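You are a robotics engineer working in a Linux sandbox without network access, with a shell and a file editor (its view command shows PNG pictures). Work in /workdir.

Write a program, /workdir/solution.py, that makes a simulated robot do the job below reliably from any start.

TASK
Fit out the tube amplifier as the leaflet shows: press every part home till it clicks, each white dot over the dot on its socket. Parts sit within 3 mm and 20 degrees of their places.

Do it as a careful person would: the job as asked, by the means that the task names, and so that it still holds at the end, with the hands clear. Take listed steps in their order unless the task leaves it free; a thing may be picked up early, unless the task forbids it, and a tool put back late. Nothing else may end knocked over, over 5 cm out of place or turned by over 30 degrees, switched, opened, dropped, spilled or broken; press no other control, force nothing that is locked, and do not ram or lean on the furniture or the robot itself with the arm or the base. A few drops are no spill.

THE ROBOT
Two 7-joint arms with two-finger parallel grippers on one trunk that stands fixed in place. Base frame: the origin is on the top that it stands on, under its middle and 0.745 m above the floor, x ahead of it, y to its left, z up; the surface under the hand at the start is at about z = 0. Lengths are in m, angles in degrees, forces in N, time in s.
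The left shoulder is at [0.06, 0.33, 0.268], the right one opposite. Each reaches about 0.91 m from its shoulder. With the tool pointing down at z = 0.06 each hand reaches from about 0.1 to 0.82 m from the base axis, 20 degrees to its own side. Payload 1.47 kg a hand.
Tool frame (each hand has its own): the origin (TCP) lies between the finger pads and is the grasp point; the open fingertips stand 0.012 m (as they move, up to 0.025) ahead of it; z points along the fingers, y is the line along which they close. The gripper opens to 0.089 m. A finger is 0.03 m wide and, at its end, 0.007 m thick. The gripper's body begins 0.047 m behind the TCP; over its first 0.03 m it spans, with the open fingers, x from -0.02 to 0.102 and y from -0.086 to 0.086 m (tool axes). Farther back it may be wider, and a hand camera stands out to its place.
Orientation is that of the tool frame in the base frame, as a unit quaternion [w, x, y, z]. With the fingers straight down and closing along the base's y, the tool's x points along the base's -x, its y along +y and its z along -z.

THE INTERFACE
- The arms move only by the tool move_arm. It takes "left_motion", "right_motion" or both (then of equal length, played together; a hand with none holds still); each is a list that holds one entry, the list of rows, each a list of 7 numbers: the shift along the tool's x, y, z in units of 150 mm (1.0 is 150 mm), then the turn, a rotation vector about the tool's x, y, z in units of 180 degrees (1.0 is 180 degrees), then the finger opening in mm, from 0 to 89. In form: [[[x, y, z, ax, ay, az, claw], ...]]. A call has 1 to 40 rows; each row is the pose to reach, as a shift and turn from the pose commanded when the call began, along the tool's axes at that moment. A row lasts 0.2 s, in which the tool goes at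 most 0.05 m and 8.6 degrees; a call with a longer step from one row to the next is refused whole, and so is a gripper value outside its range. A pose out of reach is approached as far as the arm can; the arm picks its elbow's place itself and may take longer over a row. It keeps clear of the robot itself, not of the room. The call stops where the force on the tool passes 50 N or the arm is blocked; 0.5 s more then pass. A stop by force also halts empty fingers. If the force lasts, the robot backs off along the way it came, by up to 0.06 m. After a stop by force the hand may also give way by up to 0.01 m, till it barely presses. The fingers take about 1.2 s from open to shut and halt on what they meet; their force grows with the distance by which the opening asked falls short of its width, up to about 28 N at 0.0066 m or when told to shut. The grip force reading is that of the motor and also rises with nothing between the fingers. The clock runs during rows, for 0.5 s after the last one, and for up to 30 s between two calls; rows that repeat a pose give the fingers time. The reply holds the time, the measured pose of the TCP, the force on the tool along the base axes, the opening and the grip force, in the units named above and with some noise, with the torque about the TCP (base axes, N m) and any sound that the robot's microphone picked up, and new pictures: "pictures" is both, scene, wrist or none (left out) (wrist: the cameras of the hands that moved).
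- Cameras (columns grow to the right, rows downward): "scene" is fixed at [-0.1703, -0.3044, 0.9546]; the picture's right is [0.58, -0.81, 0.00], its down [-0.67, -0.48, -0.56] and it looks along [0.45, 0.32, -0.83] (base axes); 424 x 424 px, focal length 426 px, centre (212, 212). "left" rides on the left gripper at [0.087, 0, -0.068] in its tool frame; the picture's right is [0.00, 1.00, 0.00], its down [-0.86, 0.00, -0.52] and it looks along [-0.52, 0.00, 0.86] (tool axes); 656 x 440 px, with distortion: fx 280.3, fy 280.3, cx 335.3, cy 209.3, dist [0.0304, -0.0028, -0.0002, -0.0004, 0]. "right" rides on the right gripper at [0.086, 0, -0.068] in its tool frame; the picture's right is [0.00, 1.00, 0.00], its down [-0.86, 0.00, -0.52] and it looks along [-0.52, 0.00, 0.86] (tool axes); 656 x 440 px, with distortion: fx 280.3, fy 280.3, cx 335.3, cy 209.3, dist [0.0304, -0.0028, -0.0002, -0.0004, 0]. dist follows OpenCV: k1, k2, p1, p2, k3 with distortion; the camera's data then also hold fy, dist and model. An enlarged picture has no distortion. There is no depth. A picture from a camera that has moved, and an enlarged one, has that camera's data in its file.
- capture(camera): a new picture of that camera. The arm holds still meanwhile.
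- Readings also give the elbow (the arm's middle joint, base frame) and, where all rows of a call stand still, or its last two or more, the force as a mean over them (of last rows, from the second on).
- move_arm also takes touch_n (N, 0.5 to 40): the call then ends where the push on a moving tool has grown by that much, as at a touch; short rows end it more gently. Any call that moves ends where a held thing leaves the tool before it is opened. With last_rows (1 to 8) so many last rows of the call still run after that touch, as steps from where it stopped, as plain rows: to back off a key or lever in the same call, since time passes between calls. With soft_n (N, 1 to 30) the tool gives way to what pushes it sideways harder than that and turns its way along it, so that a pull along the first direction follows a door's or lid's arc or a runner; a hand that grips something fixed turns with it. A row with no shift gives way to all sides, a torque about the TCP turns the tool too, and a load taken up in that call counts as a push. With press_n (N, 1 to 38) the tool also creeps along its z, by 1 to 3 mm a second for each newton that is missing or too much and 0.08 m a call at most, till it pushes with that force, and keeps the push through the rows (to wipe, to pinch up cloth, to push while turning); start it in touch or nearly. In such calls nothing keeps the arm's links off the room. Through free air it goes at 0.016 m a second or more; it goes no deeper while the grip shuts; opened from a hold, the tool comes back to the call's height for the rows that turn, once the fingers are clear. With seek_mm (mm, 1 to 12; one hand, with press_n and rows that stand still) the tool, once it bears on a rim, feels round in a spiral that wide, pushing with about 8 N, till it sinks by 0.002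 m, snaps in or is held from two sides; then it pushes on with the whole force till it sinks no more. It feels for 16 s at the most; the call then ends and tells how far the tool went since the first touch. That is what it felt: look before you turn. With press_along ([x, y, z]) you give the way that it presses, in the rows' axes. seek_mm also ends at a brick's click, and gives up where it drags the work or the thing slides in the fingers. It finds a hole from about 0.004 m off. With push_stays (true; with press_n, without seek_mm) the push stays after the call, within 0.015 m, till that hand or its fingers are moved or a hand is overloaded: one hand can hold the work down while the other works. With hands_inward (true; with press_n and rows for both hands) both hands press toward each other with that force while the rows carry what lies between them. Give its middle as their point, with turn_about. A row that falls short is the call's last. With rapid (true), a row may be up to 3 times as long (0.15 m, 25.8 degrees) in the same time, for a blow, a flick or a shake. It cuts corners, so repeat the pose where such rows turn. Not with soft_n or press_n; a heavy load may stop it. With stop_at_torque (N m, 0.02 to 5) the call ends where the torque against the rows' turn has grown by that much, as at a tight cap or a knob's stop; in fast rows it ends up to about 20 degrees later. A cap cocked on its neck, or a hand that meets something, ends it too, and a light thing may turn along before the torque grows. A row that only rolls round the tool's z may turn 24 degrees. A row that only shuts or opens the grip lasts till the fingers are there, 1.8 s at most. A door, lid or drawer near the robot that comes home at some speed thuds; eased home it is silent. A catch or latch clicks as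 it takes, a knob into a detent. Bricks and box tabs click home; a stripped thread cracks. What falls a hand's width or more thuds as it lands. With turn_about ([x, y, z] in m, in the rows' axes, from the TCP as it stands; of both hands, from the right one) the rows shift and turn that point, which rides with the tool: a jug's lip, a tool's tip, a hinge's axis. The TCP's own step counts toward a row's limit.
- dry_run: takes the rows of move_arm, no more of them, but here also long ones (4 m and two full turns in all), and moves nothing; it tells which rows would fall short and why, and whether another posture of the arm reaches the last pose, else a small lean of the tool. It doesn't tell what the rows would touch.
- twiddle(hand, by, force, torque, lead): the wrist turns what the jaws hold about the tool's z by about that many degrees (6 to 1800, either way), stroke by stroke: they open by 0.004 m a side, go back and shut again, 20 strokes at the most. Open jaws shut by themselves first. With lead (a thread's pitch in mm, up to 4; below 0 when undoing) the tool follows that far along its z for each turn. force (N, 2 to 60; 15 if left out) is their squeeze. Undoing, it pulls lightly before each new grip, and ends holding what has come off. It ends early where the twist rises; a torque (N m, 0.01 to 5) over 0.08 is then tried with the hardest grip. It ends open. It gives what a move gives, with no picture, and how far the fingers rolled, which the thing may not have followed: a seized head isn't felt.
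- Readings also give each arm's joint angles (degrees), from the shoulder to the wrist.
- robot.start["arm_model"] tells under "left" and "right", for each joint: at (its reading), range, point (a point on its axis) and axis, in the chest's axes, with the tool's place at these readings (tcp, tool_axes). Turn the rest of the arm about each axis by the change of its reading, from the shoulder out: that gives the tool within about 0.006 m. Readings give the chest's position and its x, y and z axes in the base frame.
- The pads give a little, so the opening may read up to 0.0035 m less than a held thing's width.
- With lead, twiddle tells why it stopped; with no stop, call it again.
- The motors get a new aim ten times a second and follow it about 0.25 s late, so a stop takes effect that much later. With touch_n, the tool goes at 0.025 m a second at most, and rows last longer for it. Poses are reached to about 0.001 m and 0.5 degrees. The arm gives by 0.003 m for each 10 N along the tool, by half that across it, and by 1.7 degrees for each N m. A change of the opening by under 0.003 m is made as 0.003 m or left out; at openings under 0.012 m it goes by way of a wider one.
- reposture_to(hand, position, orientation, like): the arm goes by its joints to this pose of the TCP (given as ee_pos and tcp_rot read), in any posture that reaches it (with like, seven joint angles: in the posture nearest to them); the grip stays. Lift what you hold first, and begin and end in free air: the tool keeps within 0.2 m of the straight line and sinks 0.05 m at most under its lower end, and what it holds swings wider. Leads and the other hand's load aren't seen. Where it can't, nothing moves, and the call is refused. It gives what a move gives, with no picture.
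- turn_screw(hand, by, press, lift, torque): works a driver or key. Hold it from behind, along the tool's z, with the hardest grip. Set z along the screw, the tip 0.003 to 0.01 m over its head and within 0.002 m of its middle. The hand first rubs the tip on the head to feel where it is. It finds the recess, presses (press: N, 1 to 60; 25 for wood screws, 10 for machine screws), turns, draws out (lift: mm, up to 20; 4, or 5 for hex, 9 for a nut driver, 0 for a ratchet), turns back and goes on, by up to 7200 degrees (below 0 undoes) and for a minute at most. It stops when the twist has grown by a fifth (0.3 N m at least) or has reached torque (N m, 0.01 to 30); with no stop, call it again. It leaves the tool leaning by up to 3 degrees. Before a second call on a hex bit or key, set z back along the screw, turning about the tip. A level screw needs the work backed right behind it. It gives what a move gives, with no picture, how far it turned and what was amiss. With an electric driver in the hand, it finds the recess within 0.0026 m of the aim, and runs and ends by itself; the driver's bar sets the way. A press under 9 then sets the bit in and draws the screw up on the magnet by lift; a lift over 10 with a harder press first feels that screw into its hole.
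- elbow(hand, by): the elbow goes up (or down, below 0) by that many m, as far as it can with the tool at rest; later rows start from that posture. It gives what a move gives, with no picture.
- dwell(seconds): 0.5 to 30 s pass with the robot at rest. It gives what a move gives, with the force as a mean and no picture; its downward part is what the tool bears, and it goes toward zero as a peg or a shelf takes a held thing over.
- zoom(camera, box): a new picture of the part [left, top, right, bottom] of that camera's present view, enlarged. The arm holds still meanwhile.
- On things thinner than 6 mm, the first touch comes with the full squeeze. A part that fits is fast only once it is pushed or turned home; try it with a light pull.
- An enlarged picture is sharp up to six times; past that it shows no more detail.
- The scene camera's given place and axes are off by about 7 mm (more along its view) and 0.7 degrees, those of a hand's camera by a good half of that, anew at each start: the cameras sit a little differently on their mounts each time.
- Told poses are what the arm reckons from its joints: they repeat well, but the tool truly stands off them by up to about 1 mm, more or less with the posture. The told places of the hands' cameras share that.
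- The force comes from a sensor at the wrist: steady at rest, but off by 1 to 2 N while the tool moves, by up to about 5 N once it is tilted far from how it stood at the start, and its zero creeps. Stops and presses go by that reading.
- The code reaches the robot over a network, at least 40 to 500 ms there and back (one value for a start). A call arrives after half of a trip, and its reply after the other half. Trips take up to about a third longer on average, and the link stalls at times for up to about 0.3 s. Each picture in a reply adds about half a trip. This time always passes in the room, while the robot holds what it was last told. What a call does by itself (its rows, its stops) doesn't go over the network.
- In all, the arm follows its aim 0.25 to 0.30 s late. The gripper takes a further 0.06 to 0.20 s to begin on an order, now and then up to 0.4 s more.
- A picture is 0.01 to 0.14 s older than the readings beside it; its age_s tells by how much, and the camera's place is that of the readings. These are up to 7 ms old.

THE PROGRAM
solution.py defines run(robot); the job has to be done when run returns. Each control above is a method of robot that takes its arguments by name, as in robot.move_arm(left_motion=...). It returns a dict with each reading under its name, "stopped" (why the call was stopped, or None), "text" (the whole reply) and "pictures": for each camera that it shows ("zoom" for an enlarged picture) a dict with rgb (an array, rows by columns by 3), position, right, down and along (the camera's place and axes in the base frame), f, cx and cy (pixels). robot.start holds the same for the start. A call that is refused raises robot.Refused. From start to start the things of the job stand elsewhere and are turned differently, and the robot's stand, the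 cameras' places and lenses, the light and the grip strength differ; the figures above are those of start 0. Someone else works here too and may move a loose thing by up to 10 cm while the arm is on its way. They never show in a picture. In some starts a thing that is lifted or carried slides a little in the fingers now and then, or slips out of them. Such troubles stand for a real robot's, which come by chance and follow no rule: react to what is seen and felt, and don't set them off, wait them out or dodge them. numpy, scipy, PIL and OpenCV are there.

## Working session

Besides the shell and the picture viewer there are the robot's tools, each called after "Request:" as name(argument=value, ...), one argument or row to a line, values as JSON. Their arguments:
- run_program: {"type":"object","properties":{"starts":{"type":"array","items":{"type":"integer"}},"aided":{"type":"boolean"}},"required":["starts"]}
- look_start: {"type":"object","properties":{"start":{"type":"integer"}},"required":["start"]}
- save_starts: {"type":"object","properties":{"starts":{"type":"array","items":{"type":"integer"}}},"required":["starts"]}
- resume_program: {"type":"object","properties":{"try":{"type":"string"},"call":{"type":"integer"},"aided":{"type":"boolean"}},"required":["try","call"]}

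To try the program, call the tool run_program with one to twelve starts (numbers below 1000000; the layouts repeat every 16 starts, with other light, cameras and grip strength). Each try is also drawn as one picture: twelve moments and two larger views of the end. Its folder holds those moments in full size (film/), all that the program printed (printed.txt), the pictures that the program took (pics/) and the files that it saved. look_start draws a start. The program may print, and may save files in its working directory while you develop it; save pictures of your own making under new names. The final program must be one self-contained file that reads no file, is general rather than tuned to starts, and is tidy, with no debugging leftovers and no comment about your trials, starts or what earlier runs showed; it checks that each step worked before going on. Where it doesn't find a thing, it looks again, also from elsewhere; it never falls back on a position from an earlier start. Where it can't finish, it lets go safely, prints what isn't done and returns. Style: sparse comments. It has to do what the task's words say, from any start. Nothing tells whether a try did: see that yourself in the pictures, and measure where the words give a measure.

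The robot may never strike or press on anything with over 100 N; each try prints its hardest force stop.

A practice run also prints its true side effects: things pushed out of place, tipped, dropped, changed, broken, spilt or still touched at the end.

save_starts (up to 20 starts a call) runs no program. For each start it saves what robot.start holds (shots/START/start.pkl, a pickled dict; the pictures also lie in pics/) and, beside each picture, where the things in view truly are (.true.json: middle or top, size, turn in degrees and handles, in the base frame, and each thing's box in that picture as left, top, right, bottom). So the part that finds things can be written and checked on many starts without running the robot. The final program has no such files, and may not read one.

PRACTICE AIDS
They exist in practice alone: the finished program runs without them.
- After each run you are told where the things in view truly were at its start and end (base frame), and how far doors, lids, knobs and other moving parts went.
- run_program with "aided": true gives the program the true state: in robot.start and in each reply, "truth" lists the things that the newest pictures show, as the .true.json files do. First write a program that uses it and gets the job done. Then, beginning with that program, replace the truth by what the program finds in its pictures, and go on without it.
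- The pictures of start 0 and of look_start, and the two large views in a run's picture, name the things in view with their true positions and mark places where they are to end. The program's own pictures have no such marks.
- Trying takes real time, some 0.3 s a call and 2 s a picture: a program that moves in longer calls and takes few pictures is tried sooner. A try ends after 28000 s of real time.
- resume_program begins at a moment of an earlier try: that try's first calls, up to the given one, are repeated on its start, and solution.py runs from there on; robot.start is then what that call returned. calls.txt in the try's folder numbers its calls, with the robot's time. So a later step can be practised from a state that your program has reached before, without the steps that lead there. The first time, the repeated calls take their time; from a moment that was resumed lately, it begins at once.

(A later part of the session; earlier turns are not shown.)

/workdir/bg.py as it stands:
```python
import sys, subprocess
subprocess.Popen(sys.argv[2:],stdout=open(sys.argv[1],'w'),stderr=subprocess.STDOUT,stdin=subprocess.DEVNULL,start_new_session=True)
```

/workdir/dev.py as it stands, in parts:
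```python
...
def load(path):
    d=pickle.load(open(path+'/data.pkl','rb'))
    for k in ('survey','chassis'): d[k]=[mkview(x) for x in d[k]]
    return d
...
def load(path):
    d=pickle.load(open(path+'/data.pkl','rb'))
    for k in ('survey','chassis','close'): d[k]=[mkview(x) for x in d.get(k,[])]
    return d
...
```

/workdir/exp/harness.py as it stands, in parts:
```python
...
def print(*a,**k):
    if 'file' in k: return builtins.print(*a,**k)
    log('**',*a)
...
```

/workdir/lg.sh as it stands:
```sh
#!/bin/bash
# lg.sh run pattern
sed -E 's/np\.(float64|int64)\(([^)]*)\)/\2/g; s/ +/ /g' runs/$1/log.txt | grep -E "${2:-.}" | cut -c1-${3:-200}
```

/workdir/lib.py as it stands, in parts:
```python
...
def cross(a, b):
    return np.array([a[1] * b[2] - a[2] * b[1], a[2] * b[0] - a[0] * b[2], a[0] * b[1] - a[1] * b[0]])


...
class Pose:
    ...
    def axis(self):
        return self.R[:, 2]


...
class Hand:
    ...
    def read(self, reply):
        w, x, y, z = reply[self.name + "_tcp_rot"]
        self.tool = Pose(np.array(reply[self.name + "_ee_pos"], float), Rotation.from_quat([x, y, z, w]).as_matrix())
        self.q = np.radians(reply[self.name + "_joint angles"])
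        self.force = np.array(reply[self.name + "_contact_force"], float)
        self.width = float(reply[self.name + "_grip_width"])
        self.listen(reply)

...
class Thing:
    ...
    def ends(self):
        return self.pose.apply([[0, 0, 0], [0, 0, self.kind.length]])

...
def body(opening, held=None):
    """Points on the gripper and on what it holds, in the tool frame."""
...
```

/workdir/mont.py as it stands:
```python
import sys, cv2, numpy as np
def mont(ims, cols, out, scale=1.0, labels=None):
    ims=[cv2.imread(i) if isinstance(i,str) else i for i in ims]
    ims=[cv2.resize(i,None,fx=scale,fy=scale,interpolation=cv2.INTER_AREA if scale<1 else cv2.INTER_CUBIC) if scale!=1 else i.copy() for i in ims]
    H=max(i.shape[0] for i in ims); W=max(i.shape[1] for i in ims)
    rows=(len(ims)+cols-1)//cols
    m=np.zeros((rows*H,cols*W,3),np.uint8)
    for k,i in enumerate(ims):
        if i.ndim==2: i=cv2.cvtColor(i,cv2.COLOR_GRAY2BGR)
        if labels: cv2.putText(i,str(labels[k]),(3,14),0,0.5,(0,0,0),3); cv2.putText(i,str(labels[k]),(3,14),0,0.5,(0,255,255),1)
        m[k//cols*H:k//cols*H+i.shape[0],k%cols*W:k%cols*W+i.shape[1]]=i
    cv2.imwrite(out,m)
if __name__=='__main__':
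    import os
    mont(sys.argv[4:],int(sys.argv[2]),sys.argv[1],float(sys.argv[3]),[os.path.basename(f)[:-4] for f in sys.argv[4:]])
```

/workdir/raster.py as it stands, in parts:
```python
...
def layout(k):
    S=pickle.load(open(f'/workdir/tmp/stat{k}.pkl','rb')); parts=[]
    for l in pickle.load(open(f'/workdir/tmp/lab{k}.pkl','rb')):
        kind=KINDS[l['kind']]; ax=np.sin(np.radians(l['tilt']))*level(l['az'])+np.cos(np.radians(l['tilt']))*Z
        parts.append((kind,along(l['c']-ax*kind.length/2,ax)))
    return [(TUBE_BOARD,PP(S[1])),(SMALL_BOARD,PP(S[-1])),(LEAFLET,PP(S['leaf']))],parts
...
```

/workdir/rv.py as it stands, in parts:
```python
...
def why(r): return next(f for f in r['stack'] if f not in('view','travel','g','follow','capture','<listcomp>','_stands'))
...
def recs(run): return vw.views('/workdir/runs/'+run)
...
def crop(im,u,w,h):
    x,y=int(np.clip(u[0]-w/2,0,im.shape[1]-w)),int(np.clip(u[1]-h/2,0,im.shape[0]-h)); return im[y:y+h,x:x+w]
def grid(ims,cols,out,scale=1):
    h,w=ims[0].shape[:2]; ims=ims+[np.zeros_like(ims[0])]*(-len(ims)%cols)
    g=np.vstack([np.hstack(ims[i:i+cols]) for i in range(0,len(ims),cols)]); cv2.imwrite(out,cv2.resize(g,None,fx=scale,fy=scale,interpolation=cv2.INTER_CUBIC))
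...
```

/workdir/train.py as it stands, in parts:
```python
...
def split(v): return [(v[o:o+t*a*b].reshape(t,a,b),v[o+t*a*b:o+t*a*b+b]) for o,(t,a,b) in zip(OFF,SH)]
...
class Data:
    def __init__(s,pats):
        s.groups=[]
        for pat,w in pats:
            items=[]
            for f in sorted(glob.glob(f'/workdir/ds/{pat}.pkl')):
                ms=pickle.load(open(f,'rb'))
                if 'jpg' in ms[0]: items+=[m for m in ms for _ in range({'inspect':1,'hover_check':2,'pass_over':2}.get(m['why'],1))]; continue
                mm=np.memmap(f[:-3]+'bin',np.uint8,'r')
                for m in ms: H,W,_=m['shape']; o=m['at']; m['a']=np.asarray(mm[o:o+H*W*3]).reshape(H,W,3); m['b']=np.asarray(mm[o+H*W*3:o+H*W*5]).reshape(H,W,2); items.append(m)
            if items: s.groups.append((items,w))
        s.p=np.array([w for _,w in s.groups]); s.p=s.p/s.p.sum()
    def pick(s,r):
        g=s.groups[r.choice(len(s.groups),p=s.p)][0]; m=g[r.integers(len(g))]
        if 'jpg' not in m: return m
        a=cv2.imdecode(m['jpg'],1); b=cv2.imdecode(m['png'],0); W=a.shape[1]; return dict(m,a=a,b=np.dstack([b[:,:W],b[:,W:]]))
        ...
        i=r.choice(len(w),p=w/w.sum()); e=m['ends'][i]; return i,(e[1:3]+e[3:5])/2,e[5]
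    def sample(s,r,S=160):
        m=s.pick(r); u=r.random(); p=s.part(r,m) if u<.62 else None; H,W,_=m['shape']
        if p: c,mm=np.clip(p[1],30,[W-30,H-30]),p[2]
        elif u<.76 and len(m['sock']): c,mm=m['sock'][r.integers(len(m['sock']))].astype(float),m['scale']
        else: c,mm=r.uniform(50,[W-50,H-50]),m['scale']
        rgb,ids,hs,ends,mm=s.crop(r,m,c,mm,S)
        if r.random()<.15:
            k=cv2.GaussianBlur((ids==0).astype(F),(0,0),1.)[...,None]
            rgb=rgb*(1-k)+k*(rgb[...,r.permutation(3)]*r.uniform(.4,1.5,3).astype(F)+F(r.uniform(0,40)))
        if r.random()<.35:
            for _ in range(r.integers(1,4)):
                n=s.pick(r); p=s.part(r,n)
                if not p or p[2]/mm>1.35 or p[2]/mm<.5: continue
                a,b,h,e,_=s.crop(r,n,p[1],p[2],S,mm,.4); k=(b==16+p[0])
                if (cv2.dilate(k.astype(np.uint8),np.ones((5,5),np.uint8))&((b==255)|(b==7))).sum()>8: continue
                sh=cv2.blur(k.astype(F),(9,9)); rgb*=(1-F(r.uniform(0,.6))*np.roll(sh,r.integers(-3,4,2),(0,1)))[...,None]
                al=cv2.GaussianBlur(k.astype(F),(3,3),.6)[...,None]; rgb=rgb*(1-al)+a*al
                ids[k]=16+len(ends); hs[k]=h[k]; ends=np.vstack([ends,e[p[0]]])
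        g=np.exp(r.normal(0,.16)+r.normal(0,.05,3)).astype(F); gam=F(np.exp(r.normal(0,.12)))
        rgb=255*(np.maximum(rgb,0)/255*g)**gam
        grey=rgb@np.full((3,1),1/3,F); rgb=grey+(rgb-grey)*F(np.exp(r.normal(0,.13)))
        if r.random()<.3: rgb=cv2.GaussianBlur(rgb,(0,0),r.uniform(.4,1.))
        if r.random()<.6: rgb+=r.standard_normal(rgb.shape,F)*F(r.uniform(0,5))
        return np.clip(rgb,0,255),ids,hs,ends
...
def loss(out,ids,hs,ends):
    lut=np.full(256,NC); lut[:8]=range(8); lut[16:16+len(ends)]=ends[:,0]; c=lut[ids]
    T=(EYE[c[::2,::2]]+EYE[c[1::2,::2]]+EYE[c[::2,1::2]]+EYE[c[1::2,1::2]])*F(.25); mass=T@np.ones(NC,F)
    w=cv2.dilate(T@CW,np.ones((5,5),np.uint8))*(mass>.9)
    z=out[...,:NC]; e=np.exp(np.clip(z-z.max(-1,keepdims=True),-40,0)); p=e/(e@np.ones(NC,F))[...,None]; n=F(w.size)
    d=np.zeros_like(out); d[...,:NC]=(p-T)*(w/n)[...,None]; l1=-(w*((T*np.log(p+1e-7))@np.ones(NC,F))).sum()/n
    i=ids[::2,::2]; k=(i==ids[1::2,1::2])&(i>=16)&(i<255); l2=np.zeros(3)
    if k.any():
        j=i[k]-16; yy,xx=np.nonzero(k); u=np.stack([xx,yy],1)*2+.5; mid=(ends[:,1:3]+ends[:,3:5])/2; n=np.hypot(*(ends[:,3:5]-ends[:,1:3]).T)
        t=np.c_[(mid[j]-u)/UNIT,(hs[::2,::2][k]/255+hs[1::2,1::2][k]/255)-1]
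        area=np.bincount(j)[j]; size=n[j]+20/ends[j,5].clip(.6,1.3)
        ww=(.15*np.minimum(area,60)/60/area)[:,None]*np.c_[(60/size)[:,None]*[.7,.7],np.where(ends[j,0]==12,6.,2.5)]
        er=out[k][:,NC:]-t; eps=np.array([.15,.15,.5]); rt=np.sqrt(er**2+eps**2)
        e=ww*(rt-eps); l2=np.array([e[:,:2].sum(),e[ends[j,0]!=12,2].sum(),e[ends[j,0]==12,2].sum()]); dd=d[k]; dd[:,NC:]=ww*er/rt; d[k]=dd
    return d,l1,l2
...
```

View /workdir/tmp/o.png

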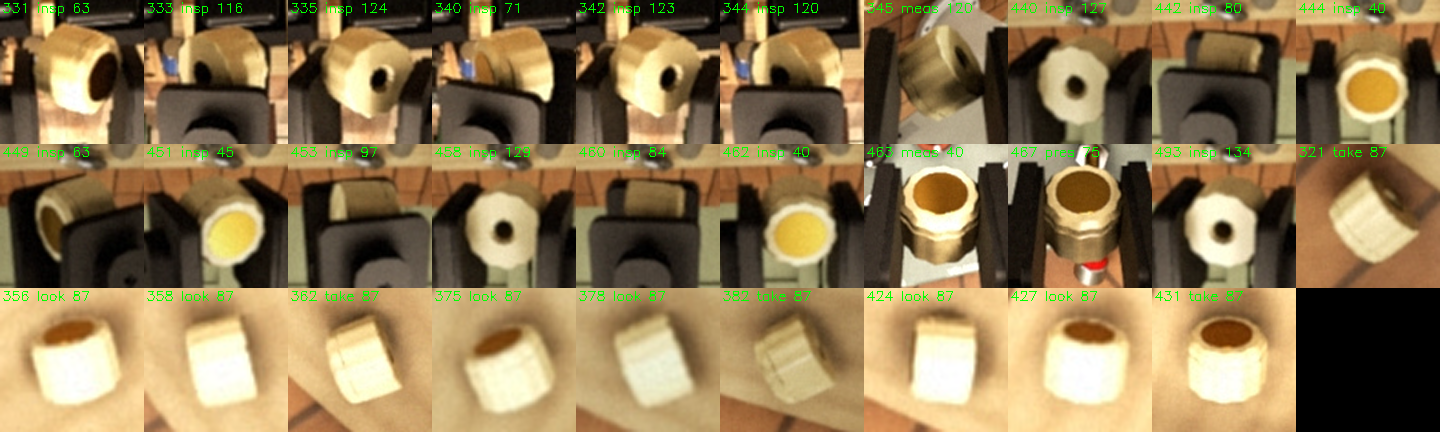

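```bash
cd /workdir && export OMP_NUM_THREADS=1 && cat > sprites.py <<'E'
"""python3 sprites.py N OUT: knob / jewel sprites, 88x88 at .45 mm/px; channels r g b alpha height ground shadow"""
import numpy as np, cv2, sys, pickle
F=np.float32; S=88; RES=.45
def unit(v): return v/np.maximum(np.linalg.norm(v,axis=-1,keepdims=True),1e-9)
def one(r,jewel):
    L=18. if jewel else 17.; u=r.random()
    tilt=0 if u<.17 else r.normal(88,2) if u<.57 else r.uniform(20,45) if u<.67 else 180 if u<.75 and not jewel else np.degrees(np.arccos(r.uniform(-1,1)))
    free=u>=.75 or r.random()<.08
    t,az=np.radians(tilt),r.uniform(0,7); ax=np.array([np.sin(t)*np.cos(az),np.sin(t)*np.sin(az),np.cos(t)])
    e1=unit(np.cross(ax,r.normal(size=3))); R=np.c_[e1,np.cross(ax,e1),ax].astype(F)
    el=np.arcsin(r.uniform(.1 if free else .55,1)); eye=np.array([np.cos(el),0,np.sin(el)]); C=np.c_[[0,1,0],np.cross(-eye,[0,1,0]),-eye].astype(F); D=r.uniform(110,300)
    if jewel:
        rd=r.uniform(7.8,8.8); zb=r.uniform(9,10.5); zz=np.linspace(0,1,5); hole=r.uniform(4.3,6); deep=r.uniform(5,8); amp=0
        prof=np.array([(0,9.5),(zb-.8,9.5),(zb,9.1)]+[(zb+.05+(L-zb-.05)*np.sin(a*1.35)/np.sin(1.35),rd*np.cos(a*1.35)+1.2*a) for a in zz])
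    else:
        rb=r.uniform(11.4,12.); zg=r.uniform(10.8,12.6); hole=r.uniform(2.8,3.3); deep=10; amp=r.uniform(.25,.7); g=r.uniform(.1,.7); disc=r.uniform(7.6,8.6)
        prof=np.array([(0,rb),(zg-.7,rb+.1),(zg-.2,rb-g),(zg+.4,12.4),(r.uniform(14.2,15.4),12.4),(L,r.uniform(10.3,11.2))])
    def f(p):
        z=p[...,2]+L/2; rr=np.hypot(p[...,0],p[...,1]); rad=np.interp(z,*prof.T)
        if amp: rad=rad-amp*np.abs(np.sin(6*np.arctan2(p[...,1],p[...,0])))
        return np.maximum(np.maximum(rr-rad,np.abs(z-L/2)-L/2),np.minimum(hole-rr,deep-z))
    N=S*2; g=(np.stack(np.meshgrid(np.arange(N),np.arange(N)),-1)-(N-1)/2)*RES/2
    d=unit(np.concatenate([g/D,np.ones((N,N,1))],-1)@C.T).astype(F); o=(eye*D).astype(F)
    m=np.hypot(g[...,0],g[...,1])<15.5; dl=d[m]@R; ol=o@R; tt=np.full(len(dl),D-16,F); live=np.arange(len(dl)); hit=np.zeros(len(dl),bool)
    for _ in range(60):
        v=f(ol+dl[live]*tt[live,None]); tt[live]+=np.maximum(v*.65,0); hit[live[v<.03]]=True; live=live[(v>=.03)&(tt[live]<D+16)]
    p=(ol+dl*tt[:,None])[hit]; n=unit(np.stack([f(p+e*.08)-f(p-e*.08) for e in np.eye(3)],-1)); z=p[:,2]+L/2; rr=np.hypot(p[:,0],p[:,1])
    dome=(z>zb+.1) if jewel else None
    if jewel and r.random()<.8:
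        k=r.choice([8,10,12]); a=np.round(np.arctan2(n[:,1],n[:,0])*k/6.283)*6.283/k; h=np.hypot(n[:,0],n[:,1]); n[dome]=np.c_[h*np.cos(a),h*np.sin(a),n[:,2]][dome]
    n=n@R.T; V=-d[m][hit]; P=p@R.T; low=P[:,2].min() if tilt<1 else -(abs(ax[2])*L/2+np.sin(t)*prof[:,1].max()*.95); up=P[:,2]-low
    refl=2*np.sum(n*V,1,keepdims=True)*n-V; nl=r.integers(2,5); Ls=unit(r.normal(size=(nl,3))*[.8,.8,.3]+[0,0,1]); w=r.dirichlet(np.ones(nl))
    amb=r.uniform(.2,.6); ao=1 if free else np.clip(.55+up/r.uniform(8,25),0,1)
    diff=((1-amb)*np.clip(n@Ls.T,0,1)@w*1.25+amb*(.62+.38*n[:,2])+r.uniform(0,.3)*np.clip(np.sum(n*V,1),0,1))*ao
    def spec(k): return np.clip(refl@Ls.T,0,1)**k@w
    blobs=unit(r.normal(size=(7,3))); env=r.uniform(.08,.5)+np.clip(refl@blobs.T,0,1)**r.uniform(3,25)@r.uniform(0,.9,7)+r.uniform(1,5)*spec(r.uniform(6,30))
    below=np.clip(.5-refl[:,2]*3,0,1)*(.5 if free else 1); tint=np.exp(r.normal(0,.1)*np.array([1,0,-1])+r.normal(0,.03,3))
    if jewel:
        col=(env*(1-below))[:,None]*[.85,.85,.88]; gr=below*r.uniform(.45,.95)*ao
        red=np.array([r.uniform(.55,1.),r.uniform(.005,.03),r.uniform(.005,.025)])
        col[dome]=((diff+r.uniform(0,.25))[:,None]*red+(r.uniform(.2,2.5)*spec(r.uniform(15,90))+.02*env)[:,None])[dome]; gr[dome]=.02
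    else:
        cream=np.array([.82,.74,.52])**r.uniform(.6,1.35)
        col=diff[:,None]*cream+r.uniform(0,.3)*spec(r.uniform(5,25))[:,None]; gr=(.5-.5*n[:,2])*r.uniform(.15,.6)
        b=(z>L-.3)&(rr<disc); col[b]=((env*(1-below)+.1*below)[:,None]*np.array([.8,.43,.07])**r.uniform(.75,1.3)*r.uniform(.3,1.1))[b]; gr[b]=0
    inside=(rr<hole+.15)&(z>.15)&(z<deep+.5); dark=(np.exp(-z/r.uniform(.7,3.5))*.6+r.uniform(.005,.25 if jewel else .04)); col[inside]*=dark[inside,None]; gr[inside]*=dark[inside]
    col=col*tint*np.exp(r.normal(-.05,.38)); im=np.zeros((N,N,7),F); idx=np.nonzero(m); idx=tuple(i[hit] for i in idx)
    im[idx]=np.c_[np.clip(col,0,1.25)**(1/2.2)/1.11,np.ones(len(z)),np.clip(z/L,0,1),np.clip(gr,0,1),np.zeros(len(z))]
    if not free:
        G=o+d*((low-o[2])/d[...,2])[...,None]; dist=np.maximum(f(G@R),0); sh=r.uniform(.25,.75)*np.exp(-(dist/r.uniform(2.5,7))**1.5)
        if r.random()<.6:
            hard=np.min([f((G[::2,::2]+Ls[0]*s)@R) for s in range(1,30,3)],0)<0
            sh=np.maximum(sh,cv2.GaussianBlur(cv2.resize(hard.astype(F),(N,N)),(0,0),r.uniform(3,12))*r.uniform(.1,.45))
        im[...,6]=sh*np.clip((N*RES/4-np.hypot(g[...,0],g[...,1]))/5,0,1)
    c=(np.outer([-L/2,L/2],ax)-o)@C; ends=c[:,:2]/c[:,2:]*D/RES+(S-1)/2
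    return np.uint8(cv2.resize(im,(S,S),interpolation=cv2.INTER_AREA).clip(0,1)*255+.5),np.r_[14 if jewel else 13,ends.ravel(),free]
if __name__=='__main__':
    r=np.random.default_rng(); out=[one(r,i%5<2) for i in range(int(sys.argv[1]))]
    np.save(sys.argv[2]+'.npy',np.array([a for a,_ in out])); np.save(sys.argv[2]+'_ends.npy',np.array([b for _,b in out]))
E
python3 - <<'E'
s=open('/workdir/train.py').read()
s=s.replace("""        s.p=np.array([w for _,w in s.groups])""","""        s.spr=[(np.load(f[:-9]+'.npy',mmap_mode='r'),np.load(f)) for f in glob.glob('/workdir/ds/spr*_ends.npy')]
        s.p=np.array([w for _,w in s.groups])""")
s=s.replace("""    def sample(s,r,S=160):""","""    def sprite(s,r,rgb,ids,hs,ends,mm):
        A,E=s.spr[r.integers(len(s.spr))]; i=r.integers(len(E)); e=E[i]; S=len(ids); mm=np.clip(mm*np.exp(r.normal(0,.15)),.42,1.7); a=r.uniform(0,7); k=.45/mm
        fing=np.argwhere(ids[20:-20,20:-20]==7); c=fing[r.integers(len(fing)),::-1]+20+r.normal(0,12/mm,2) if len(fing)>50 and e[5] else r.uniform(10,S-10,2)
        M=k*np.array([[np.cos(a),-np.sin(a)],[np.sin(a),np.cos(a)]]); M=np.c_[M,c-M@[43.5,43.5]]; im=np.asarray(A[i]).astype(F)/255
        warp=lambda x,sg:cv2.warpAffine(cv2.GaussianBlur(x,(0,0),sg),M,(S,S))
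        soft=warp(im[...,:4],r.uniform(.42,1.)/k); al,h,gr,sh=cv2.split(warp(im[...,3:],.25/k)); body=al>.5
        front=((ids==7)|(ids==255))&(r.random()<.75 or not e[5])
        if ((ids==255)&body).sum()>.1*body.sum() and not e[5] or (front&body).sum()>.6*body.sum() or body.sum()<20: return ends
        if not e[5] and ((ids>=16)&(ids<255)&body).sum()>.05*body.sum(): return ends
        keep=1-cv2.GaussianBlur(front.astype(F),(0,0),.7); rgb*=(1-sh*keep)[...,None]**F(.6)
        bg=cv2.blur(rgb,(int(14/mm)|1,)*2)/255; sa=soft[...,3:]
        col=(np.maximum(soft[...,:3]*F(1.11)/np.maximum(sa,.02),0)**F(2.2)+(gr/np.maximum(al,.3))[...,None]*np.maximum(bg,0)**F(2.2))**F(1/2.2)*255
        if r.random()<.5: col+=F(r.uniform(0,1))*(col*sa+rgb*(1-sa)-cv2.GaussianBlur(col*sa+rgb*(1-sa),(0,0),1.2))
        col=np.clip(col+r.standard_normal((S,S,1),F)*F(r.uniform(0,3)),0,255); sa=sa*keep[...,None]; rgb+=(col-rgb)*sa
        body&=~front; ids[body]=16+len(ends); hs[body]=np.clip(h[body]/al[body]*255,0,255)
        return np.vstack([ends,np.r_[e[0],(e[1:5].reshape(2,2)@M[:,:2].T+M[:,2]).ravel(),mm]])
    def sample(s,r,S=160):""")
s=s.replace("""        g=np.exp(r.normal(0,.16)""","""        if s.spr and r.random()<.4:
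            for _ in range(r.integers(1,4)): ends=s.sprite(r,rgb,ids,hs,ends,mm)
        g=np.exp(r.normal(0,.16)""")
s=s.replace("np.where(ends[j,0]==12,6.,2.5)","np.where(ends[j,0]==12,6.,np.where(ends[j,0]>12,4.,2.5))")
open('/workdir/train.py','w').write(s)
E
time python3 sprites.py 100 ds/spr0 && cat > tmp/a.py <<'E'
import sys; sys.path.insert(0,'/workdir')
import train, numpy as np, cv2
from rv import grid
D=train.Data([('a19',1),('b020_start54',1)]); r=np.random.default_rng(0); ims=[]
while len(ims)<40:
    m=D.pick(r); H,W,_=m['shape']; rgb,ids,hs,ends,mm=D.crop(r,m,r.uniform(50,[W-50,H-50]),m['scale'],160,r.uniform(.5,.9))
    e=D.sprite(r,rgb,ids,hs,ends,mm)
    if len(e)>len(ends):
        c=(e[-1,1:3]+e[-1,3:5])/2; w=int(45/e[-1,5]); im=cv2.getRectSubPix(np.uint8(rgb.clip(0,255))[...,::-1].copy(),(w,w),tuple(c.tolist())); im=cv2.resize(im,(144,144),interpolation=cv2.INTER_CUBIC)
        t=(e[-1,3:5]-c)*144/w+72; cv2.circle(im,tuple(t.astype(int).tolist()),2,(0,255,0),-1); ims.append(im)
grid(ims,10,'tmp/o.png')
E
python3 tmp/a.py; cat tmp/ras.log
```

```text
real	0m2.445s
user	0m2.243s
sys	0m0.162s
```

View /workdir/tmp/o.png

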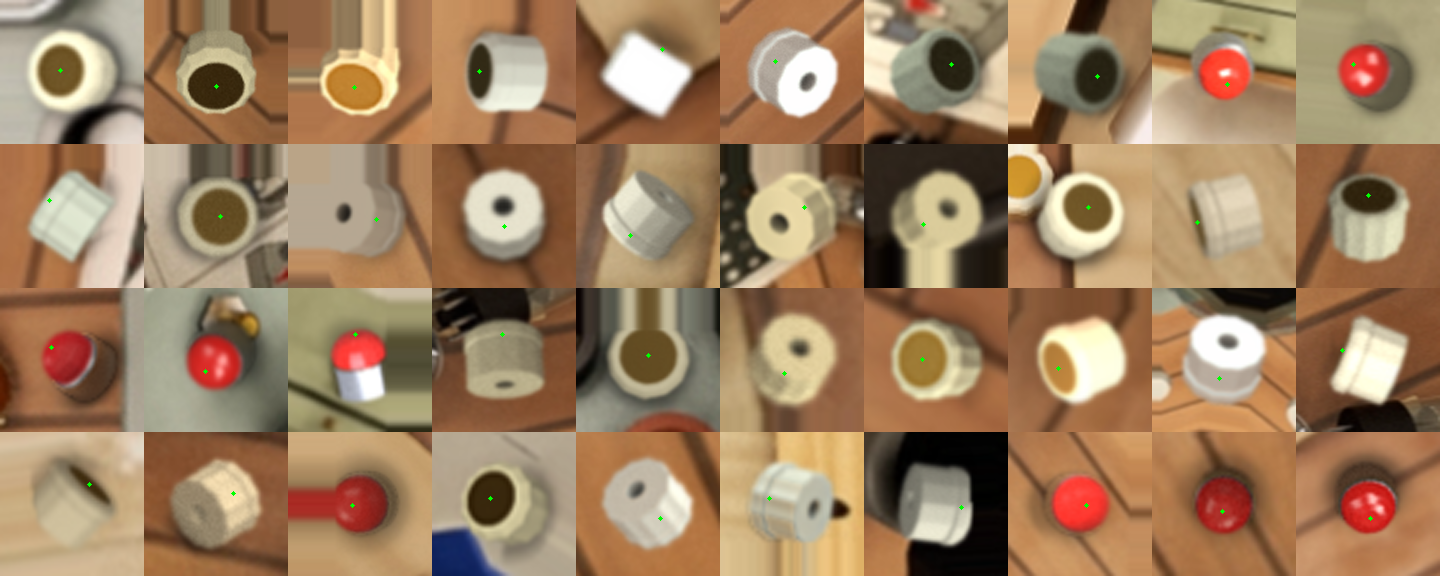

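```bash
cd /workdir && export OMP_NUM_THREADS=1 && sed -i 's/cream=np.array(\[.82,.74,.52\])\*\*r.uniform(.6,1.35)/cream=np.array([1,.86,.55])**r.uniform(.7,1.7)*r.uniform(.65,.9)/; s/np.array(\[.8,.43,.07\])\*\*r.uniform(.75,1.3)\*r.uniform(.3,1.1)/np.array([1,.47,.06])**r.uniform(.75,1.5)*r.uniform(.3,1.1)/; s/tint=np.exp(r.normal(0,.1)/tint=np.exp(r.normal(.02,.08)/' sprites.py && (python3 sprites.py 3000 ds/spr0 & python3 sprites.py 3000 ds/spr1; wait); ls -la ds/a2*.pkl ds/a31.pkl ds/spr*; tail -3 tmp/net5.log; tail -2 tmp/net4.log; grep -h "train.py" ~/.bash_history /tmp/bash_jobs*/*/cmd* 2>/dev/null | head
```

```text
-rw-r--r-- 1 agent agent     39926 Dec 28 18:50 ds/a2.pkl
-rw-r--r-- 1 agent agent   5815940 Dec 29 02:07 ds/a20.pkl
-rw-r--r-- 1 agent agent   5870686 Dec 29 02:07 ds/a21.pkl
-rw-r--r-- 1 agent agent   4653120 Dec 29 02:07 ds/a22.pkl
-rw-r--r-- 1 agent agent   5327378 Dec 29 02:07 ds/a23.pkl
-rw-r--r-- 1 agent agent   4525983 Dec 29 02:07 ds/a24.pkl
-rw-r--r-- 1 agent agent   5033261 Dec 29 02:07 ds/a25.pkl
-rw-r--r-- 1 agent agent   5376251 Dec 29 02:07 ds/a26.pkl
-rw-r--r-- 1 agent agent   5931592 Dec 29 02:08 ds/a27.pkl
-rw-r--r-- 1 agent agent   5293296 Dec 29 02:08 ds/a28.pkl
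-rw-r--r-- 1 agent agent   5738755 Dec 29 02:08 ds/a29.pkl
-rw-r--r-- 1 agent agent   4594944 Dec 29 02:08 ds/a31.pkl
-rw-r--r-- 1 agent agent 162624128 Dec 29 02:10 ds/spr0.npy
-rw-r--r-- 1 agent agent    144128 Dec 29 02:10 ds/spr0_ends.npy
-rw-r--r-- 1 agent agent 162624128 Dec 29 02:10 ds/spr1.npy
-rw-r--r-- 1 agent agent    144128 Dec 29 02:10 ds/spr1_ends.npy
59000 [0.3533 0.0985 0.0559 0.0555] 6003
59500 [0.3538 0.0952 0.055  0.0538] 6061
60000 [0.3532 0.0989 0.0577 0.0527] 6114tail: cannot open 'tmp/net4.log' for reading: No such file or directory
```

```bash
cd /workdir && export OMP_NUM_THREADS=1 && python3 - <<'E'
from raster import *
for n in range(32):
    fx,parts=layout(n%16); f=np.array([6. if not k.waists and P.axis[2]<.95 else 1 for k,P in parts])
    ms=pickle.load(open(f'ds/a{n}.pkl','rb'))
    for m in ms: m['focus']=f
    pickle.dump(ms,open(f'ds/a{n}.pkl','wb'))
E
python3 bg.py tmp/net6.log python3 train.py net6 tmp/net5.npy 30000 .005 "[('a?',.12),('a1[0-5]',.07),('a1[6-9]',.12),('a[23]?',.33),('b*',.36)]"
./lg.sh 027_start56 . 220 | head -50; head -c 1500 runs/027_start56/moves.txt | tail -c 600; sed -n '60,90p' runs/027_start56/calls.txt | cut -c1-200
```

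```text
[0 0s] survey
[34 48s] found [1, 4, 2, 2, 3, 3, 1] fix [(0, 0.88), (2, 0.96), (1, 0.96), (3, 0.71)] trim [[-0.9, 0.9, 4.8], [1.5, 1.1, 1.1]]
[34 48s] fetch rectifier tube
[42 66s] recheck [(0.83, 504, 0.9), (0.0, 0, 0.0), (0.98, 473, 1.3)]
[42 66s] take right [180. 269. 27.] 
[49 79s] grip right waist cost 0.2 lean 4 w 31.3 open 47 F [0. 0.1 0.1]
[49 79s] before true-est [ 0.1 -1.3 1.6] tilt 87 87 yaw -89.0 88
[50 81s] width 33.1 force [0.3 0.1 0.3]
[51 83s] pass_over right
[53 87s] ** Setback: the right hand stopped short
[54 88s] pass_over right
[55 89s] ** Setback: the right hand stopped short
[56 90s] pass_over right
[57 91s] ** Setback: the right hand stopped short
[58 92s] pass_over right
[59 94s] ** Setback: the right hand stopped short
[60 94s] pass_over right
[61 96s] ** Setback: the right hand stopped short
[62 97s] pass_over right
[63 99s] ** Setback: the right hand stopped short
[64 100s] set_down right
[65 102s] ** Setback: the right hand stopped short
[66 103s] set_down right
[67 105s] ** Setback: the right hand stopped short
[68 106s] set_down right
[69 108s] ** Setback: the right hand stopped short
[70 109s] set_down right
[71 111s] ** Setback: the right hand stopped short
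[72 112s] set_down right
[73 114s] ** Setback: the right hand stopped short
[74 115s] set_down right
[75 117s] ** Setback: the right hand stopped short
[76 118s] set_down right
[77 120s] ** Setback: the right hand stopped short
[78 121s] set_down right
[79 123s] ** Setback: the right hand stopped short
[80 124s] set_down right
[81 126s] ** Setback: the right hand stopped short
[82 127s] set_down right
[83 129s] ** Setback: the right hand stopped short
[84 130s] set_down right
[85 132s] ** Setback: the right hand stopped short
[86 133s] set_down right
[87 135s] ** Setback: the right hand stopped short
[88 136s] set_down right
[89 138s] ** Setback: the right hand stopped short
[90 139s] set_down right
[91 141s] ** Setback: the right hand stopped short
[92 142s] set_down right
[93 144s] ** Setback: the right hand stopped short
] elbow z 0.406 err [0.2 0.3 0. ]
17 left dq 50.0 t 2.6 dev 2.0 q [-42. -23.   1. 123.   0.  80. -91.] elbow z 0.558 err [ 1.   0.3 -0.3]
18 right dq 117.0 t 4.0 dev 1.0 q [-45. -43.  -1. 153.  -6.  51.  18.] elbow z 0.5182 err [ 0.3  0.3 -0.2]
20 right dq 33.0 t 2.9 dev 2.0 q [-31. -16.  -2. 137.   5.  41. -16.] elbow z 0.5639 err [-0.6 -0.6  0.3]
22 right dq 26.0 t 2.6 dev 0.0 q [ -5. -31.   0. 148.   2.  44.  -6.] elbow z 0.546 err [-0.6  0.2  0.1]
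24 right dq 51.0 t 2.6 dev 2.0 q [ 36. -31.   2. 144. -14.  53.  44.] elbow z 0.546 err [-0.5 -0.1  0. ]
26 right dq 33.0 t 2.0 dev 1.0 q [ 54. 60 94.5 s move_arm
61 96.1 s move_arm
62 97.0 s move_arm
63 98.8 s move_arm
64 99.8 s move_arm
65 101.8 s move_arm
66 102.7 s move_arm
67 104.8 s move_arm
68 105.8 s move_arm
69 107.9 s move_arm
70 108.9 s move_arm
71 110.9 s move_arm
72 111.8 s move_arm
73 113.8 s move_arm
74 114.7 s move_arm
75 116.8 s move_arm
76 117.7 s move_arm
77 119.7 s move_arm
78 120.7 s move_arm
79 122.8 s move_arm
80 123.7 s move_arm
81 125.7 s move_arm
82 126.7 s move_arm
83 129.1 s move_arm
84 130.0 s move_arm
85 132.1 s move_arm
86 133.0 s move_arm
87 135.1 s move_arm
88 136.0 s move_arm
89 138.0 s move_arm
90 138.9 s move_arm
```

```bash
cd /workdir && export OMP_NUM_THREADS=1 && tail -6 runs/027_start56/moves.txt; python3 - <<'E'
from rv import *
np.set_printoptions(precision=3)
R=recs('027_start56'); r=R[-1]; print(r['n'],why(r)); 
for (p,Rm),w,h in r['hands']: print(p,Rm[:,0],Rm[:,2],w)
print([(t['name'],t['centre']) for t in r['truth'] if 'rect' in t['name']])
E
./lg.sh 027_start67 'Setback|REFUSED|STOPPED' 260 | cut -d']' -f2- | sort | uniq -c | sort -rn | head -14; ./lg.sh 027_start52 'Setback|REFUSED|STOPPED' 260 | cut -d']' -f2- | sort | uniq -c | sort -rn | head -12; ls runs/027_start56
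```

```text
32 right dq 52.0 t 2.4 dev 1.0 q [-51. -76.  -1. 161.  18.  92. -80.] elbow z 0.3901 err [-0.4  0.1 -0.3]
34 left dq 28.0 t 9.1 dev 1.0 q [-14. -23.  -1. 123.  -0.  80. -90.] elbow z 0.5578 err [-0.7  0.7  0. ]
35 right dq 122.0 t 3.5 dev 1.0 q [ 70.  34.  -1.  74.  15.  78. -35.] elbow z 0.4818 err [-0.3  0.8  0.1]
39 right dq 53.0 t 1.9 dev 0.0 q [ 72.   0.  -1. 128.  31.  32.  -8.] elbow z 0.561 err [-0.6 -0.5 -0.3]
43 right dq 84.0 t 2.5 dev 1.0 q [73. 32.  1. 79.  4. 70. 75.] elbow z 0.49 err [-0.4 -0.1 -0. ]
51 left dq 27.0 t 2.5 dev 1.0 q [-41. -23.   1. 123.   0.  80. -90.] elbow z 0.558 err [ 0.7 -0.6 -0.3]
47 take
[0.407 0.424 0.33 ] [ 0.255 -0.967  0.   ] [ 0. -0. -1.] 0.0888
[0.214 0.268 0.095] [ 0.996 -0.042 -0.078] [-0.078  0.002 -0.997] 0.0475
[('brown rectifier tube', [0.18, 0.268, 0.029])]
      5  ** Setback: the chassis or a board is not where it was
      3  ** Setback: the knob does not show clearly in the fingers
      2  ** Setback: the right hand has no clear way to its goal
      2  ** Setback: the left hand stopped short
      2  ** Setback: the left hand has no clear way to its goal
      2  ** Setback: the fingers did not close on the knob as they should
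      1  STOPPED stopped (right hand): the held thing left the tool; the commanded pose is now the measured one
      1  REFUSED reposture_to it found no way there; nothing moved [0.31130876275396685, -0.048691237246015866, 0.20879292522327253] [ 40. -39. 16. 171. 22. 7. -10.] [array([-40., -23., -1., 123., -0., 80., 45.]), array([ 72., 62., 11., 26., -7., 91., 130.])
      1  REFUSED reposture_to it found no way there; nothing moved [0.18780163937514446, -0.26579977964567875, 0.3020089276225899] [78. 28. -0. 67. 0. 85. 32.] [array([66., 38., -2., 48., 5., 92., 17.]), array([-39., -23., -1., 123., -0., 80., 45.])]
      1  REFUSED reposture_to it found no way there; nothing moved [0.18780163937514446, -0.26579977964567875, 0.3020089276225899] [78. 28. -0. 67. 0. 85. 32.] [array([ 66., -5., 3., 116., 22., 49., 0.]), array([-39., -23., -1., 123., -0., 80., 45.])]
      1  REFUSED reposture_to it found no way there; nothing moved [0.18780163937514446, -0.26579977964567875, 0.24200892762258996] [78. 27. 0. 78. 0. 75. 32.] [array([64., 31., -1., 60., 7., 86., 14.]), array([-39., -23., -1., 123., -0., 80., 45.])]
      1  REFUSED reposture_to it found no way there; nothing moved [0.18780163937514446, -0.26579977964567875, 0.24200892762258996] [78. 27. 0. 78. 0. 75. 32.] [array([ 67., -3., 2., 122., 25., 40., -4.]), array([-39., -23., -1., 123., -0., 80., 45.])]
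      1  REFUSED reposture_to it found no way there; nothing moved [0.18780163937514446, -0.26579977964567875, 0.19200892762258995] [78. 29. 0. 84. 0. 67. 32.] [array([61., 20., -0., 78., 12., 74., 6.]), array([-39., -23., -1., 123., -0., 80., 45.])]
      1  REFUSED reposture_to it found no way there; nothing moved [0.18780163937514446, -0.26579977964567875, 0.19200892762258995] [78. 29. 0. 84. 0. 67. 32.] [array([ 68., 1., 2., 127., 29., 33., -9.]), array([-39., -23., -1., 123., -0., 80., 45.])]
      5  ** Setback: the pilot jewel is not where it was
      5  ** Setback: the chassis or a board is not where it was
      5  ** Setback: no loose pilot jewel is in sight
      4  ** Setback: the left hand has no clear way to its goal
      2  ** Setback: the left hand stopped short
      1  REFUSED reposture_to it found no way there; nothing moved [0.17632116490081762, -0.20410829505720152, 0.24247849197314053] [ 77. 14. -0. 97. 2. 68. 106.] [array([-48., -76., -0., 162., -4., 76., 12.]), array([-42., -23., 2., 123., 1., 80., -91.])]
      1  REFUSED reposture_to it found no way there; nothing moved [0.17632116490081762, -0.20410829505720152, 0.19247849197314051] [ 77. 16. -0. 103. 2. 61. 106.] [array([-48., -76., -0., 162., -4., 76., 12.]), array([-42., -23., 2., 123., 1., 80., -91.])]
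      1  REFUSED reposture_to it found no way there; nothing moved [0.17568825336444505, -0.20327166190845708, 0.3024784919731405] [ 77. 12. -0. 90. 1. 77. 137.] [array([ 76., 13., 1., 89., 2., 78., 107.]), array([-42., -23., 2., 123., 1., 80., -91.])]
      1  REFUSED reposture_to it found no way there; nothing moved [0.17568825336444505, -0.20327166190845708, 0.3024784919731405] [ 77. 12. -0. 90. 1. 77. 137.] [array([ 68., 23., -6., 75., 4., 81., 118.]), array([-42., -23., 2., 123., 1., 80., -91.])]
      1  REFUSED reposture_to it found no way there; nothing moved [0.17568825336444505, -0.20327166190845708, 0.3024784919731405] [ 77. 12. -0. 90. 1. 77. 137.] [array([ 59., 39., -7., 49., 7., 92., 114.]), array([-42., -23., 2., 123., 1., 80., -91.])]
      1  REFUSED reposture_to it found no way there; nothing moved [0.17568825336444505, -0.20327166190845708, 0.24247849197314053] [ 77. 13. -0. 99. 1. 67. 137.] [array([ 76., 13., 1., 89., 2., 78., 107.]), array([-42., -23., 2., 123., 1., 80., -91.])]
      1  REFUSED reposture_to it found no way there; nothing moved [0.17568825336444505, -0.20327166190845708, 0.24247849197314053] [ 77. 13. -0. 99. 1. 67. 137.] [array([ 68., 23., -6., 74., 4., 82., 115.]), array([-42., -23., 2., 123., 1., 80., -91.])]
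calls.txt
film.png
log.txt
moves.txt
printed.txt
solution.py
views.pkl
```

View /workdir/runs/027_start56/film.png

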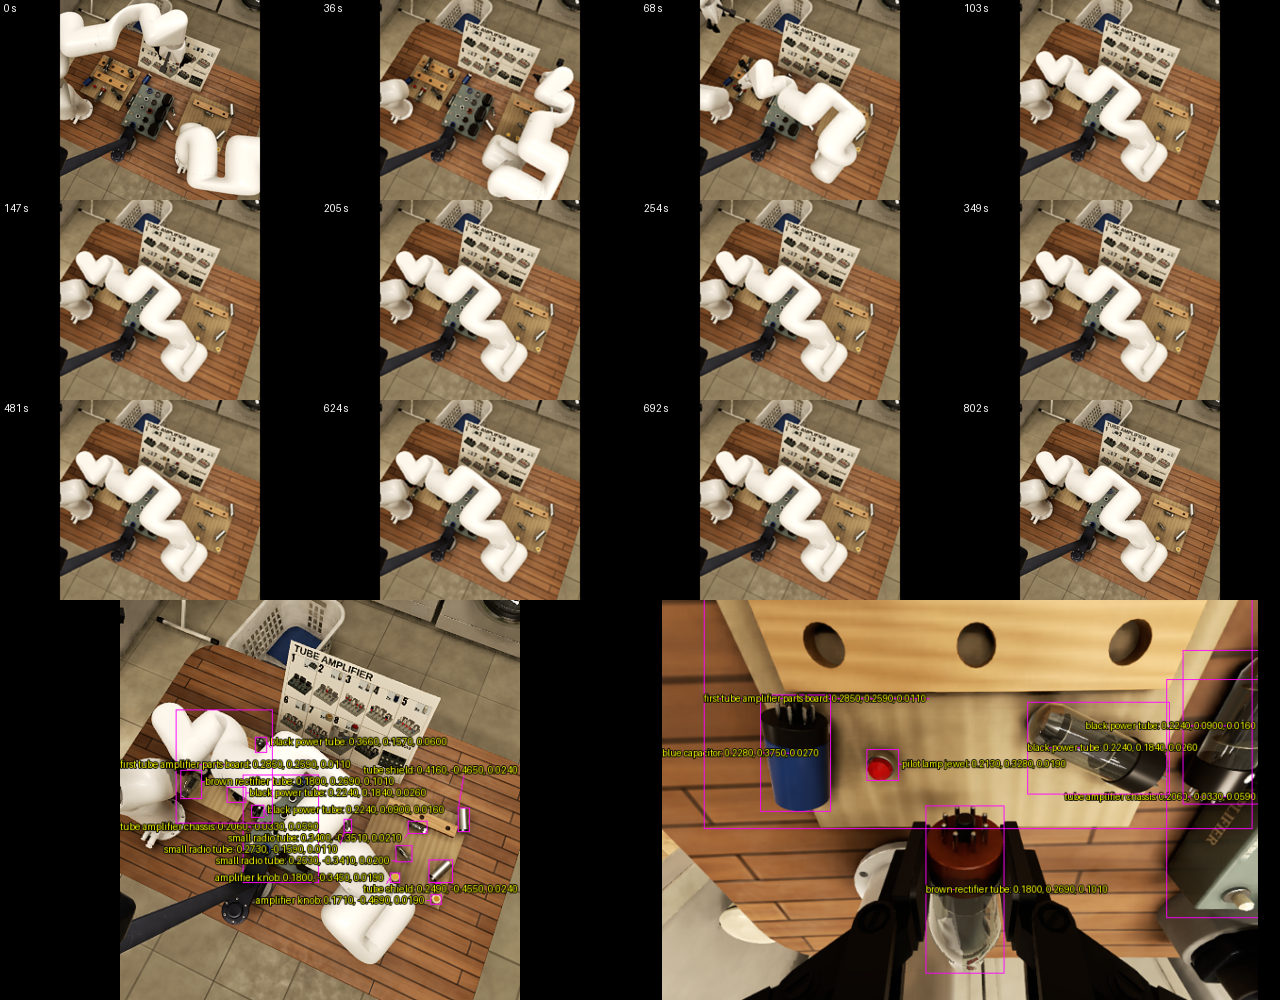

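```bash
cd /workdir && cat exp/d1.py; cat runs/026_start0/log.txt | cut -c1-220 | head -40; cat tmp/plan.py | head -60; cat tmp/net6.log
```

```text
def dry(hand,poses):
    steps=[hand.aim.inverse()@p for p in poses]
    rows=[[*map(float,s.p/.15),*map(float,rotvec(s.R)/np.pi),40.] for s in steps]
    return SPY.dry_run(**{hand.name+'_motion':[rows]})['text']
DATA=[]
def ray(hand,c,way,z,yaw,far=.30,step=.006):
    poses=[Pose(c+level(way)*(far-step*k)+Z*z,pointing_down(yaw)) for k in range(38)]; t=dry(hand,poses)
    m=re.search(r'\(row (\d+): ([^;]*)',t)
    if not m: return 'free'
    k=int(m.group(1))-1; DATA.append((hand.name,tup(poses[k]),m.group(2),[h.q.copy() for h in SPY.job.hands])); return f"{1000*(far-step*k):.0f}{'' if 'other arm' in t else '['+m.group(2)[-22:]+']'}"
def run(robot):
    global SPY
    SPY=Spy(robot); J=SPY.job=Job(SPY); L,R=J.hands
    try:
        c=L.chain.shoulder*[1,1,0]
        for hd in (15,50,90,125):
            J.travel(L,Pose(c+level(hd)*.33+Z*.36,pointing_down(hd))); log('LEFT',hd,np.degrees(L.q))
            for dy in (0,100,-60):
                J.travel(R,Pose(np.array([.30,.05,.22]),pointing_down(-15+dy)))
                for z in (.07,.13,.21): log(dy,z,[(way,ray(R,c,way,z,-15+dy)) for way in (-25,-50,-77)])
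        for yaw in (180,135,90,45):
            J.travel(R,Pose(np.array([.30,.05,.22]),pointing_down(yaw)))
            for z in (.07,.2): log('mast',yaw,z,[(y,ray(R,Y*y,0,z,yaw,.22)) for y in (-.06,0,.06)])
        J.travel(R,Pose(np.array([.25,.0,.3]),pointing_down(0))); J.travel(R,R.camera_at(np.array([.30,-.1,.25]),np.array([0,0,.12]),0)) if 0 else 0
    except Exception: log(traceback.format_exc())
    pickle.dump(DATA,open('dry.pkl','wb'))
[1 4s] LEFT 15 [-15.1 -28.4   0.1 122.    0.1  86.3  -0.1]
[5 9s] 0 0.07 [(-25, "126[ meet the robot's body]"), (-50, '156'), (-77, '174')]
[8 9s] 0 0.13 [(-25, '138'), (-50, '174'), (-77, '180')]
[11 9s] 0 0.21 [(-25, '132'), (-50, '168'), (-77, '198')]
[15 15s] 100 0.07 [(-25, "138[ meet the robot's body]"), (-50, '162'), (-77, '174')]
[18 15s] 100 0.13 [(-25, '132'), (-50, '168'), (-77, '204')]
[21 15s] 100 0.21 [(-25, '168'), (-50, '186'), (-77, '234')]
[25 22s] -60 0.07 [(-25, '120'), (-50, '156'), (-77, '174')]
[28 22s] -60 0.13 [(-25, '126'), (-50, '162'), (-77, '186')]
[31 22s] -60 0.21 [(-25, '168'), (-50, '162'), (-77, '192')]
[32 27s] LEFT 50 [-50.7 -28.2   0.4 121.8   0.3  86.4  -0.3]
[36 30s] 0 0.07 [(-25, '168'), (-50, '174'), (-77, '180')]
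[39 30s] 0 0.13 [(-25, '180'), (-50, '174'), (-77, '180')]
[42 30s] 0 0.21 [(-25, '180'), (-50, '192'), (-77, '204')]
[46 36s] 100 0.07 [(-25, '174'), (-50, '174'), (-77, '180')]
[49 36s] 100 0.13 [(-25, '180'), (-50, '174'), (-77, '186')]
[52 36s] 100 0.21 [(-25, '210'), (-50, '186'), (-77, '234')]
[56 43s] -60 0.07 [(-25, '168'), (-50, '174'), (-77, '180')]
[59 43s] -60 0.13 [(-25, '174'), (-50, '186'), (-77, '180')]
[62 43s] -60 0.21 [(-25, '198'), (-50, '192'), (-77, '198')]
[63 48s] LEFT 90 [-87.  -28.3  -2.2 122.   -1.1  86.4   1.3]
[67 50s] 0 0.07 [(-25, '174'), (-50, '180'), (-77, '156')]
[70 50s] 0 0.13 [(-25, '180'), (-50, '186'), (-77, '162')]
[73 50s] 0 0.21 [(-25, '198'), (-50, '192'), (-77, '198')]
[77 56s] 100 0.07 [(-25, '174'), (-50, '180'), (-77, "162[ meet the robot's body]")]
[80 56s] 100 0.13 [(-25, '180'), (-50, '180'), (-77, '162')]
[83 56s] 100 0.21 [(-25, '192'), (-50, '204'), (-77, '198')]
[87 64s] -60 0.07 [(-25, '174'), (-50, '180'), (-77, '156')]
[90 64s] -60 0.13 [(-25, '180'), (-50, '180'), (-77, '162')]
[93 64s] -60 0.21 [(-25, '186'), (-50, '198'), (-77, '198')]
[94 69s] LEFT 125 [-120.9  -28.2   -3.   121.7   -1.4   86.7    1.5]
[98 71s] 0 0.07 [(-25, '180'), (-50, '150'), (-77, '138')]
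[101 71s] 0 0.13 [(-25, '180'), (-50, '162'), (-77, '162')]
[104 71s] 0 0.21 [(-25, '198'), (-50, '198'), (-77, '168')]
[108 77s] 100 0.07 [(-25, '174'), (-50, '150'), (-77, "162[ meet the robot's body]")]
[111 77s] 100 0.13 [(-25, '180'), (-50, '162'), (-77, '162')]
[114 77s] 100 0.21 [(-25, '198'), (-50, '198'), (-77, '168')]
[118 84s] -60 0.07 [(-25, '174'), (-50, '144'), (-77, '138')]
[121 84s] -60 0.13 [(-25, '180'), (-50, '162'), (-77, '162')]
[124 84s] -60 0.21 [(-25, '198'), (-50, '198'), (-77, '168')]
import sys; sys.path.insert(0,'/workdir')
from raster import *; import time
for k in map(int,sys.argv[1:]):
    d=loadc(RUNS[k]); fx,parts=layout(k)
    things=[Thing(s,P) for s,P in fx+[(CHASSIS,d['C'])]]+[Thing(PEDESTAL,Pose(np.array([.06,y,0]))) for y in(.33,-.33)]
    parts=sorted([Thing([kd],P) for kd,P in parts],key=lambda t:t.kind.label); out=[]
    for i,p in enumerate(parts):
        others=things+parts[i+1:]
        t=time.process_time(); c,g=best_grip(p,others); t=time.process_time()-t
        if c>2.2 or t>2.5:
            if g is None: print(k,p.kind.name,p.middle.round(2),'NONE',round(t,1)); continue
            T=p.pose@g.tool; cl=Clutter(others).clearance(body(g.opening),g.approach(p.pose))
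            print(k,p.kind.name,p.middle.round(2),f'tilt {p.tilt:.0f} cost {c:.1f} {g.use} lean {angle(T.axis,-Z):.0f} pitch {90-angle(g.tool.axis,-Z):.0f} flip {g.tool.R[2,0]:.1f} s {g.tool.p[2]*1000:.0f} w {g.width*1000:.0f} open {g.opening*1000:.0f} clear {cl*1000:.1f} t {t:.1f}')
50 [0.4603 0.1084 0.1339 0.0622] 7
```

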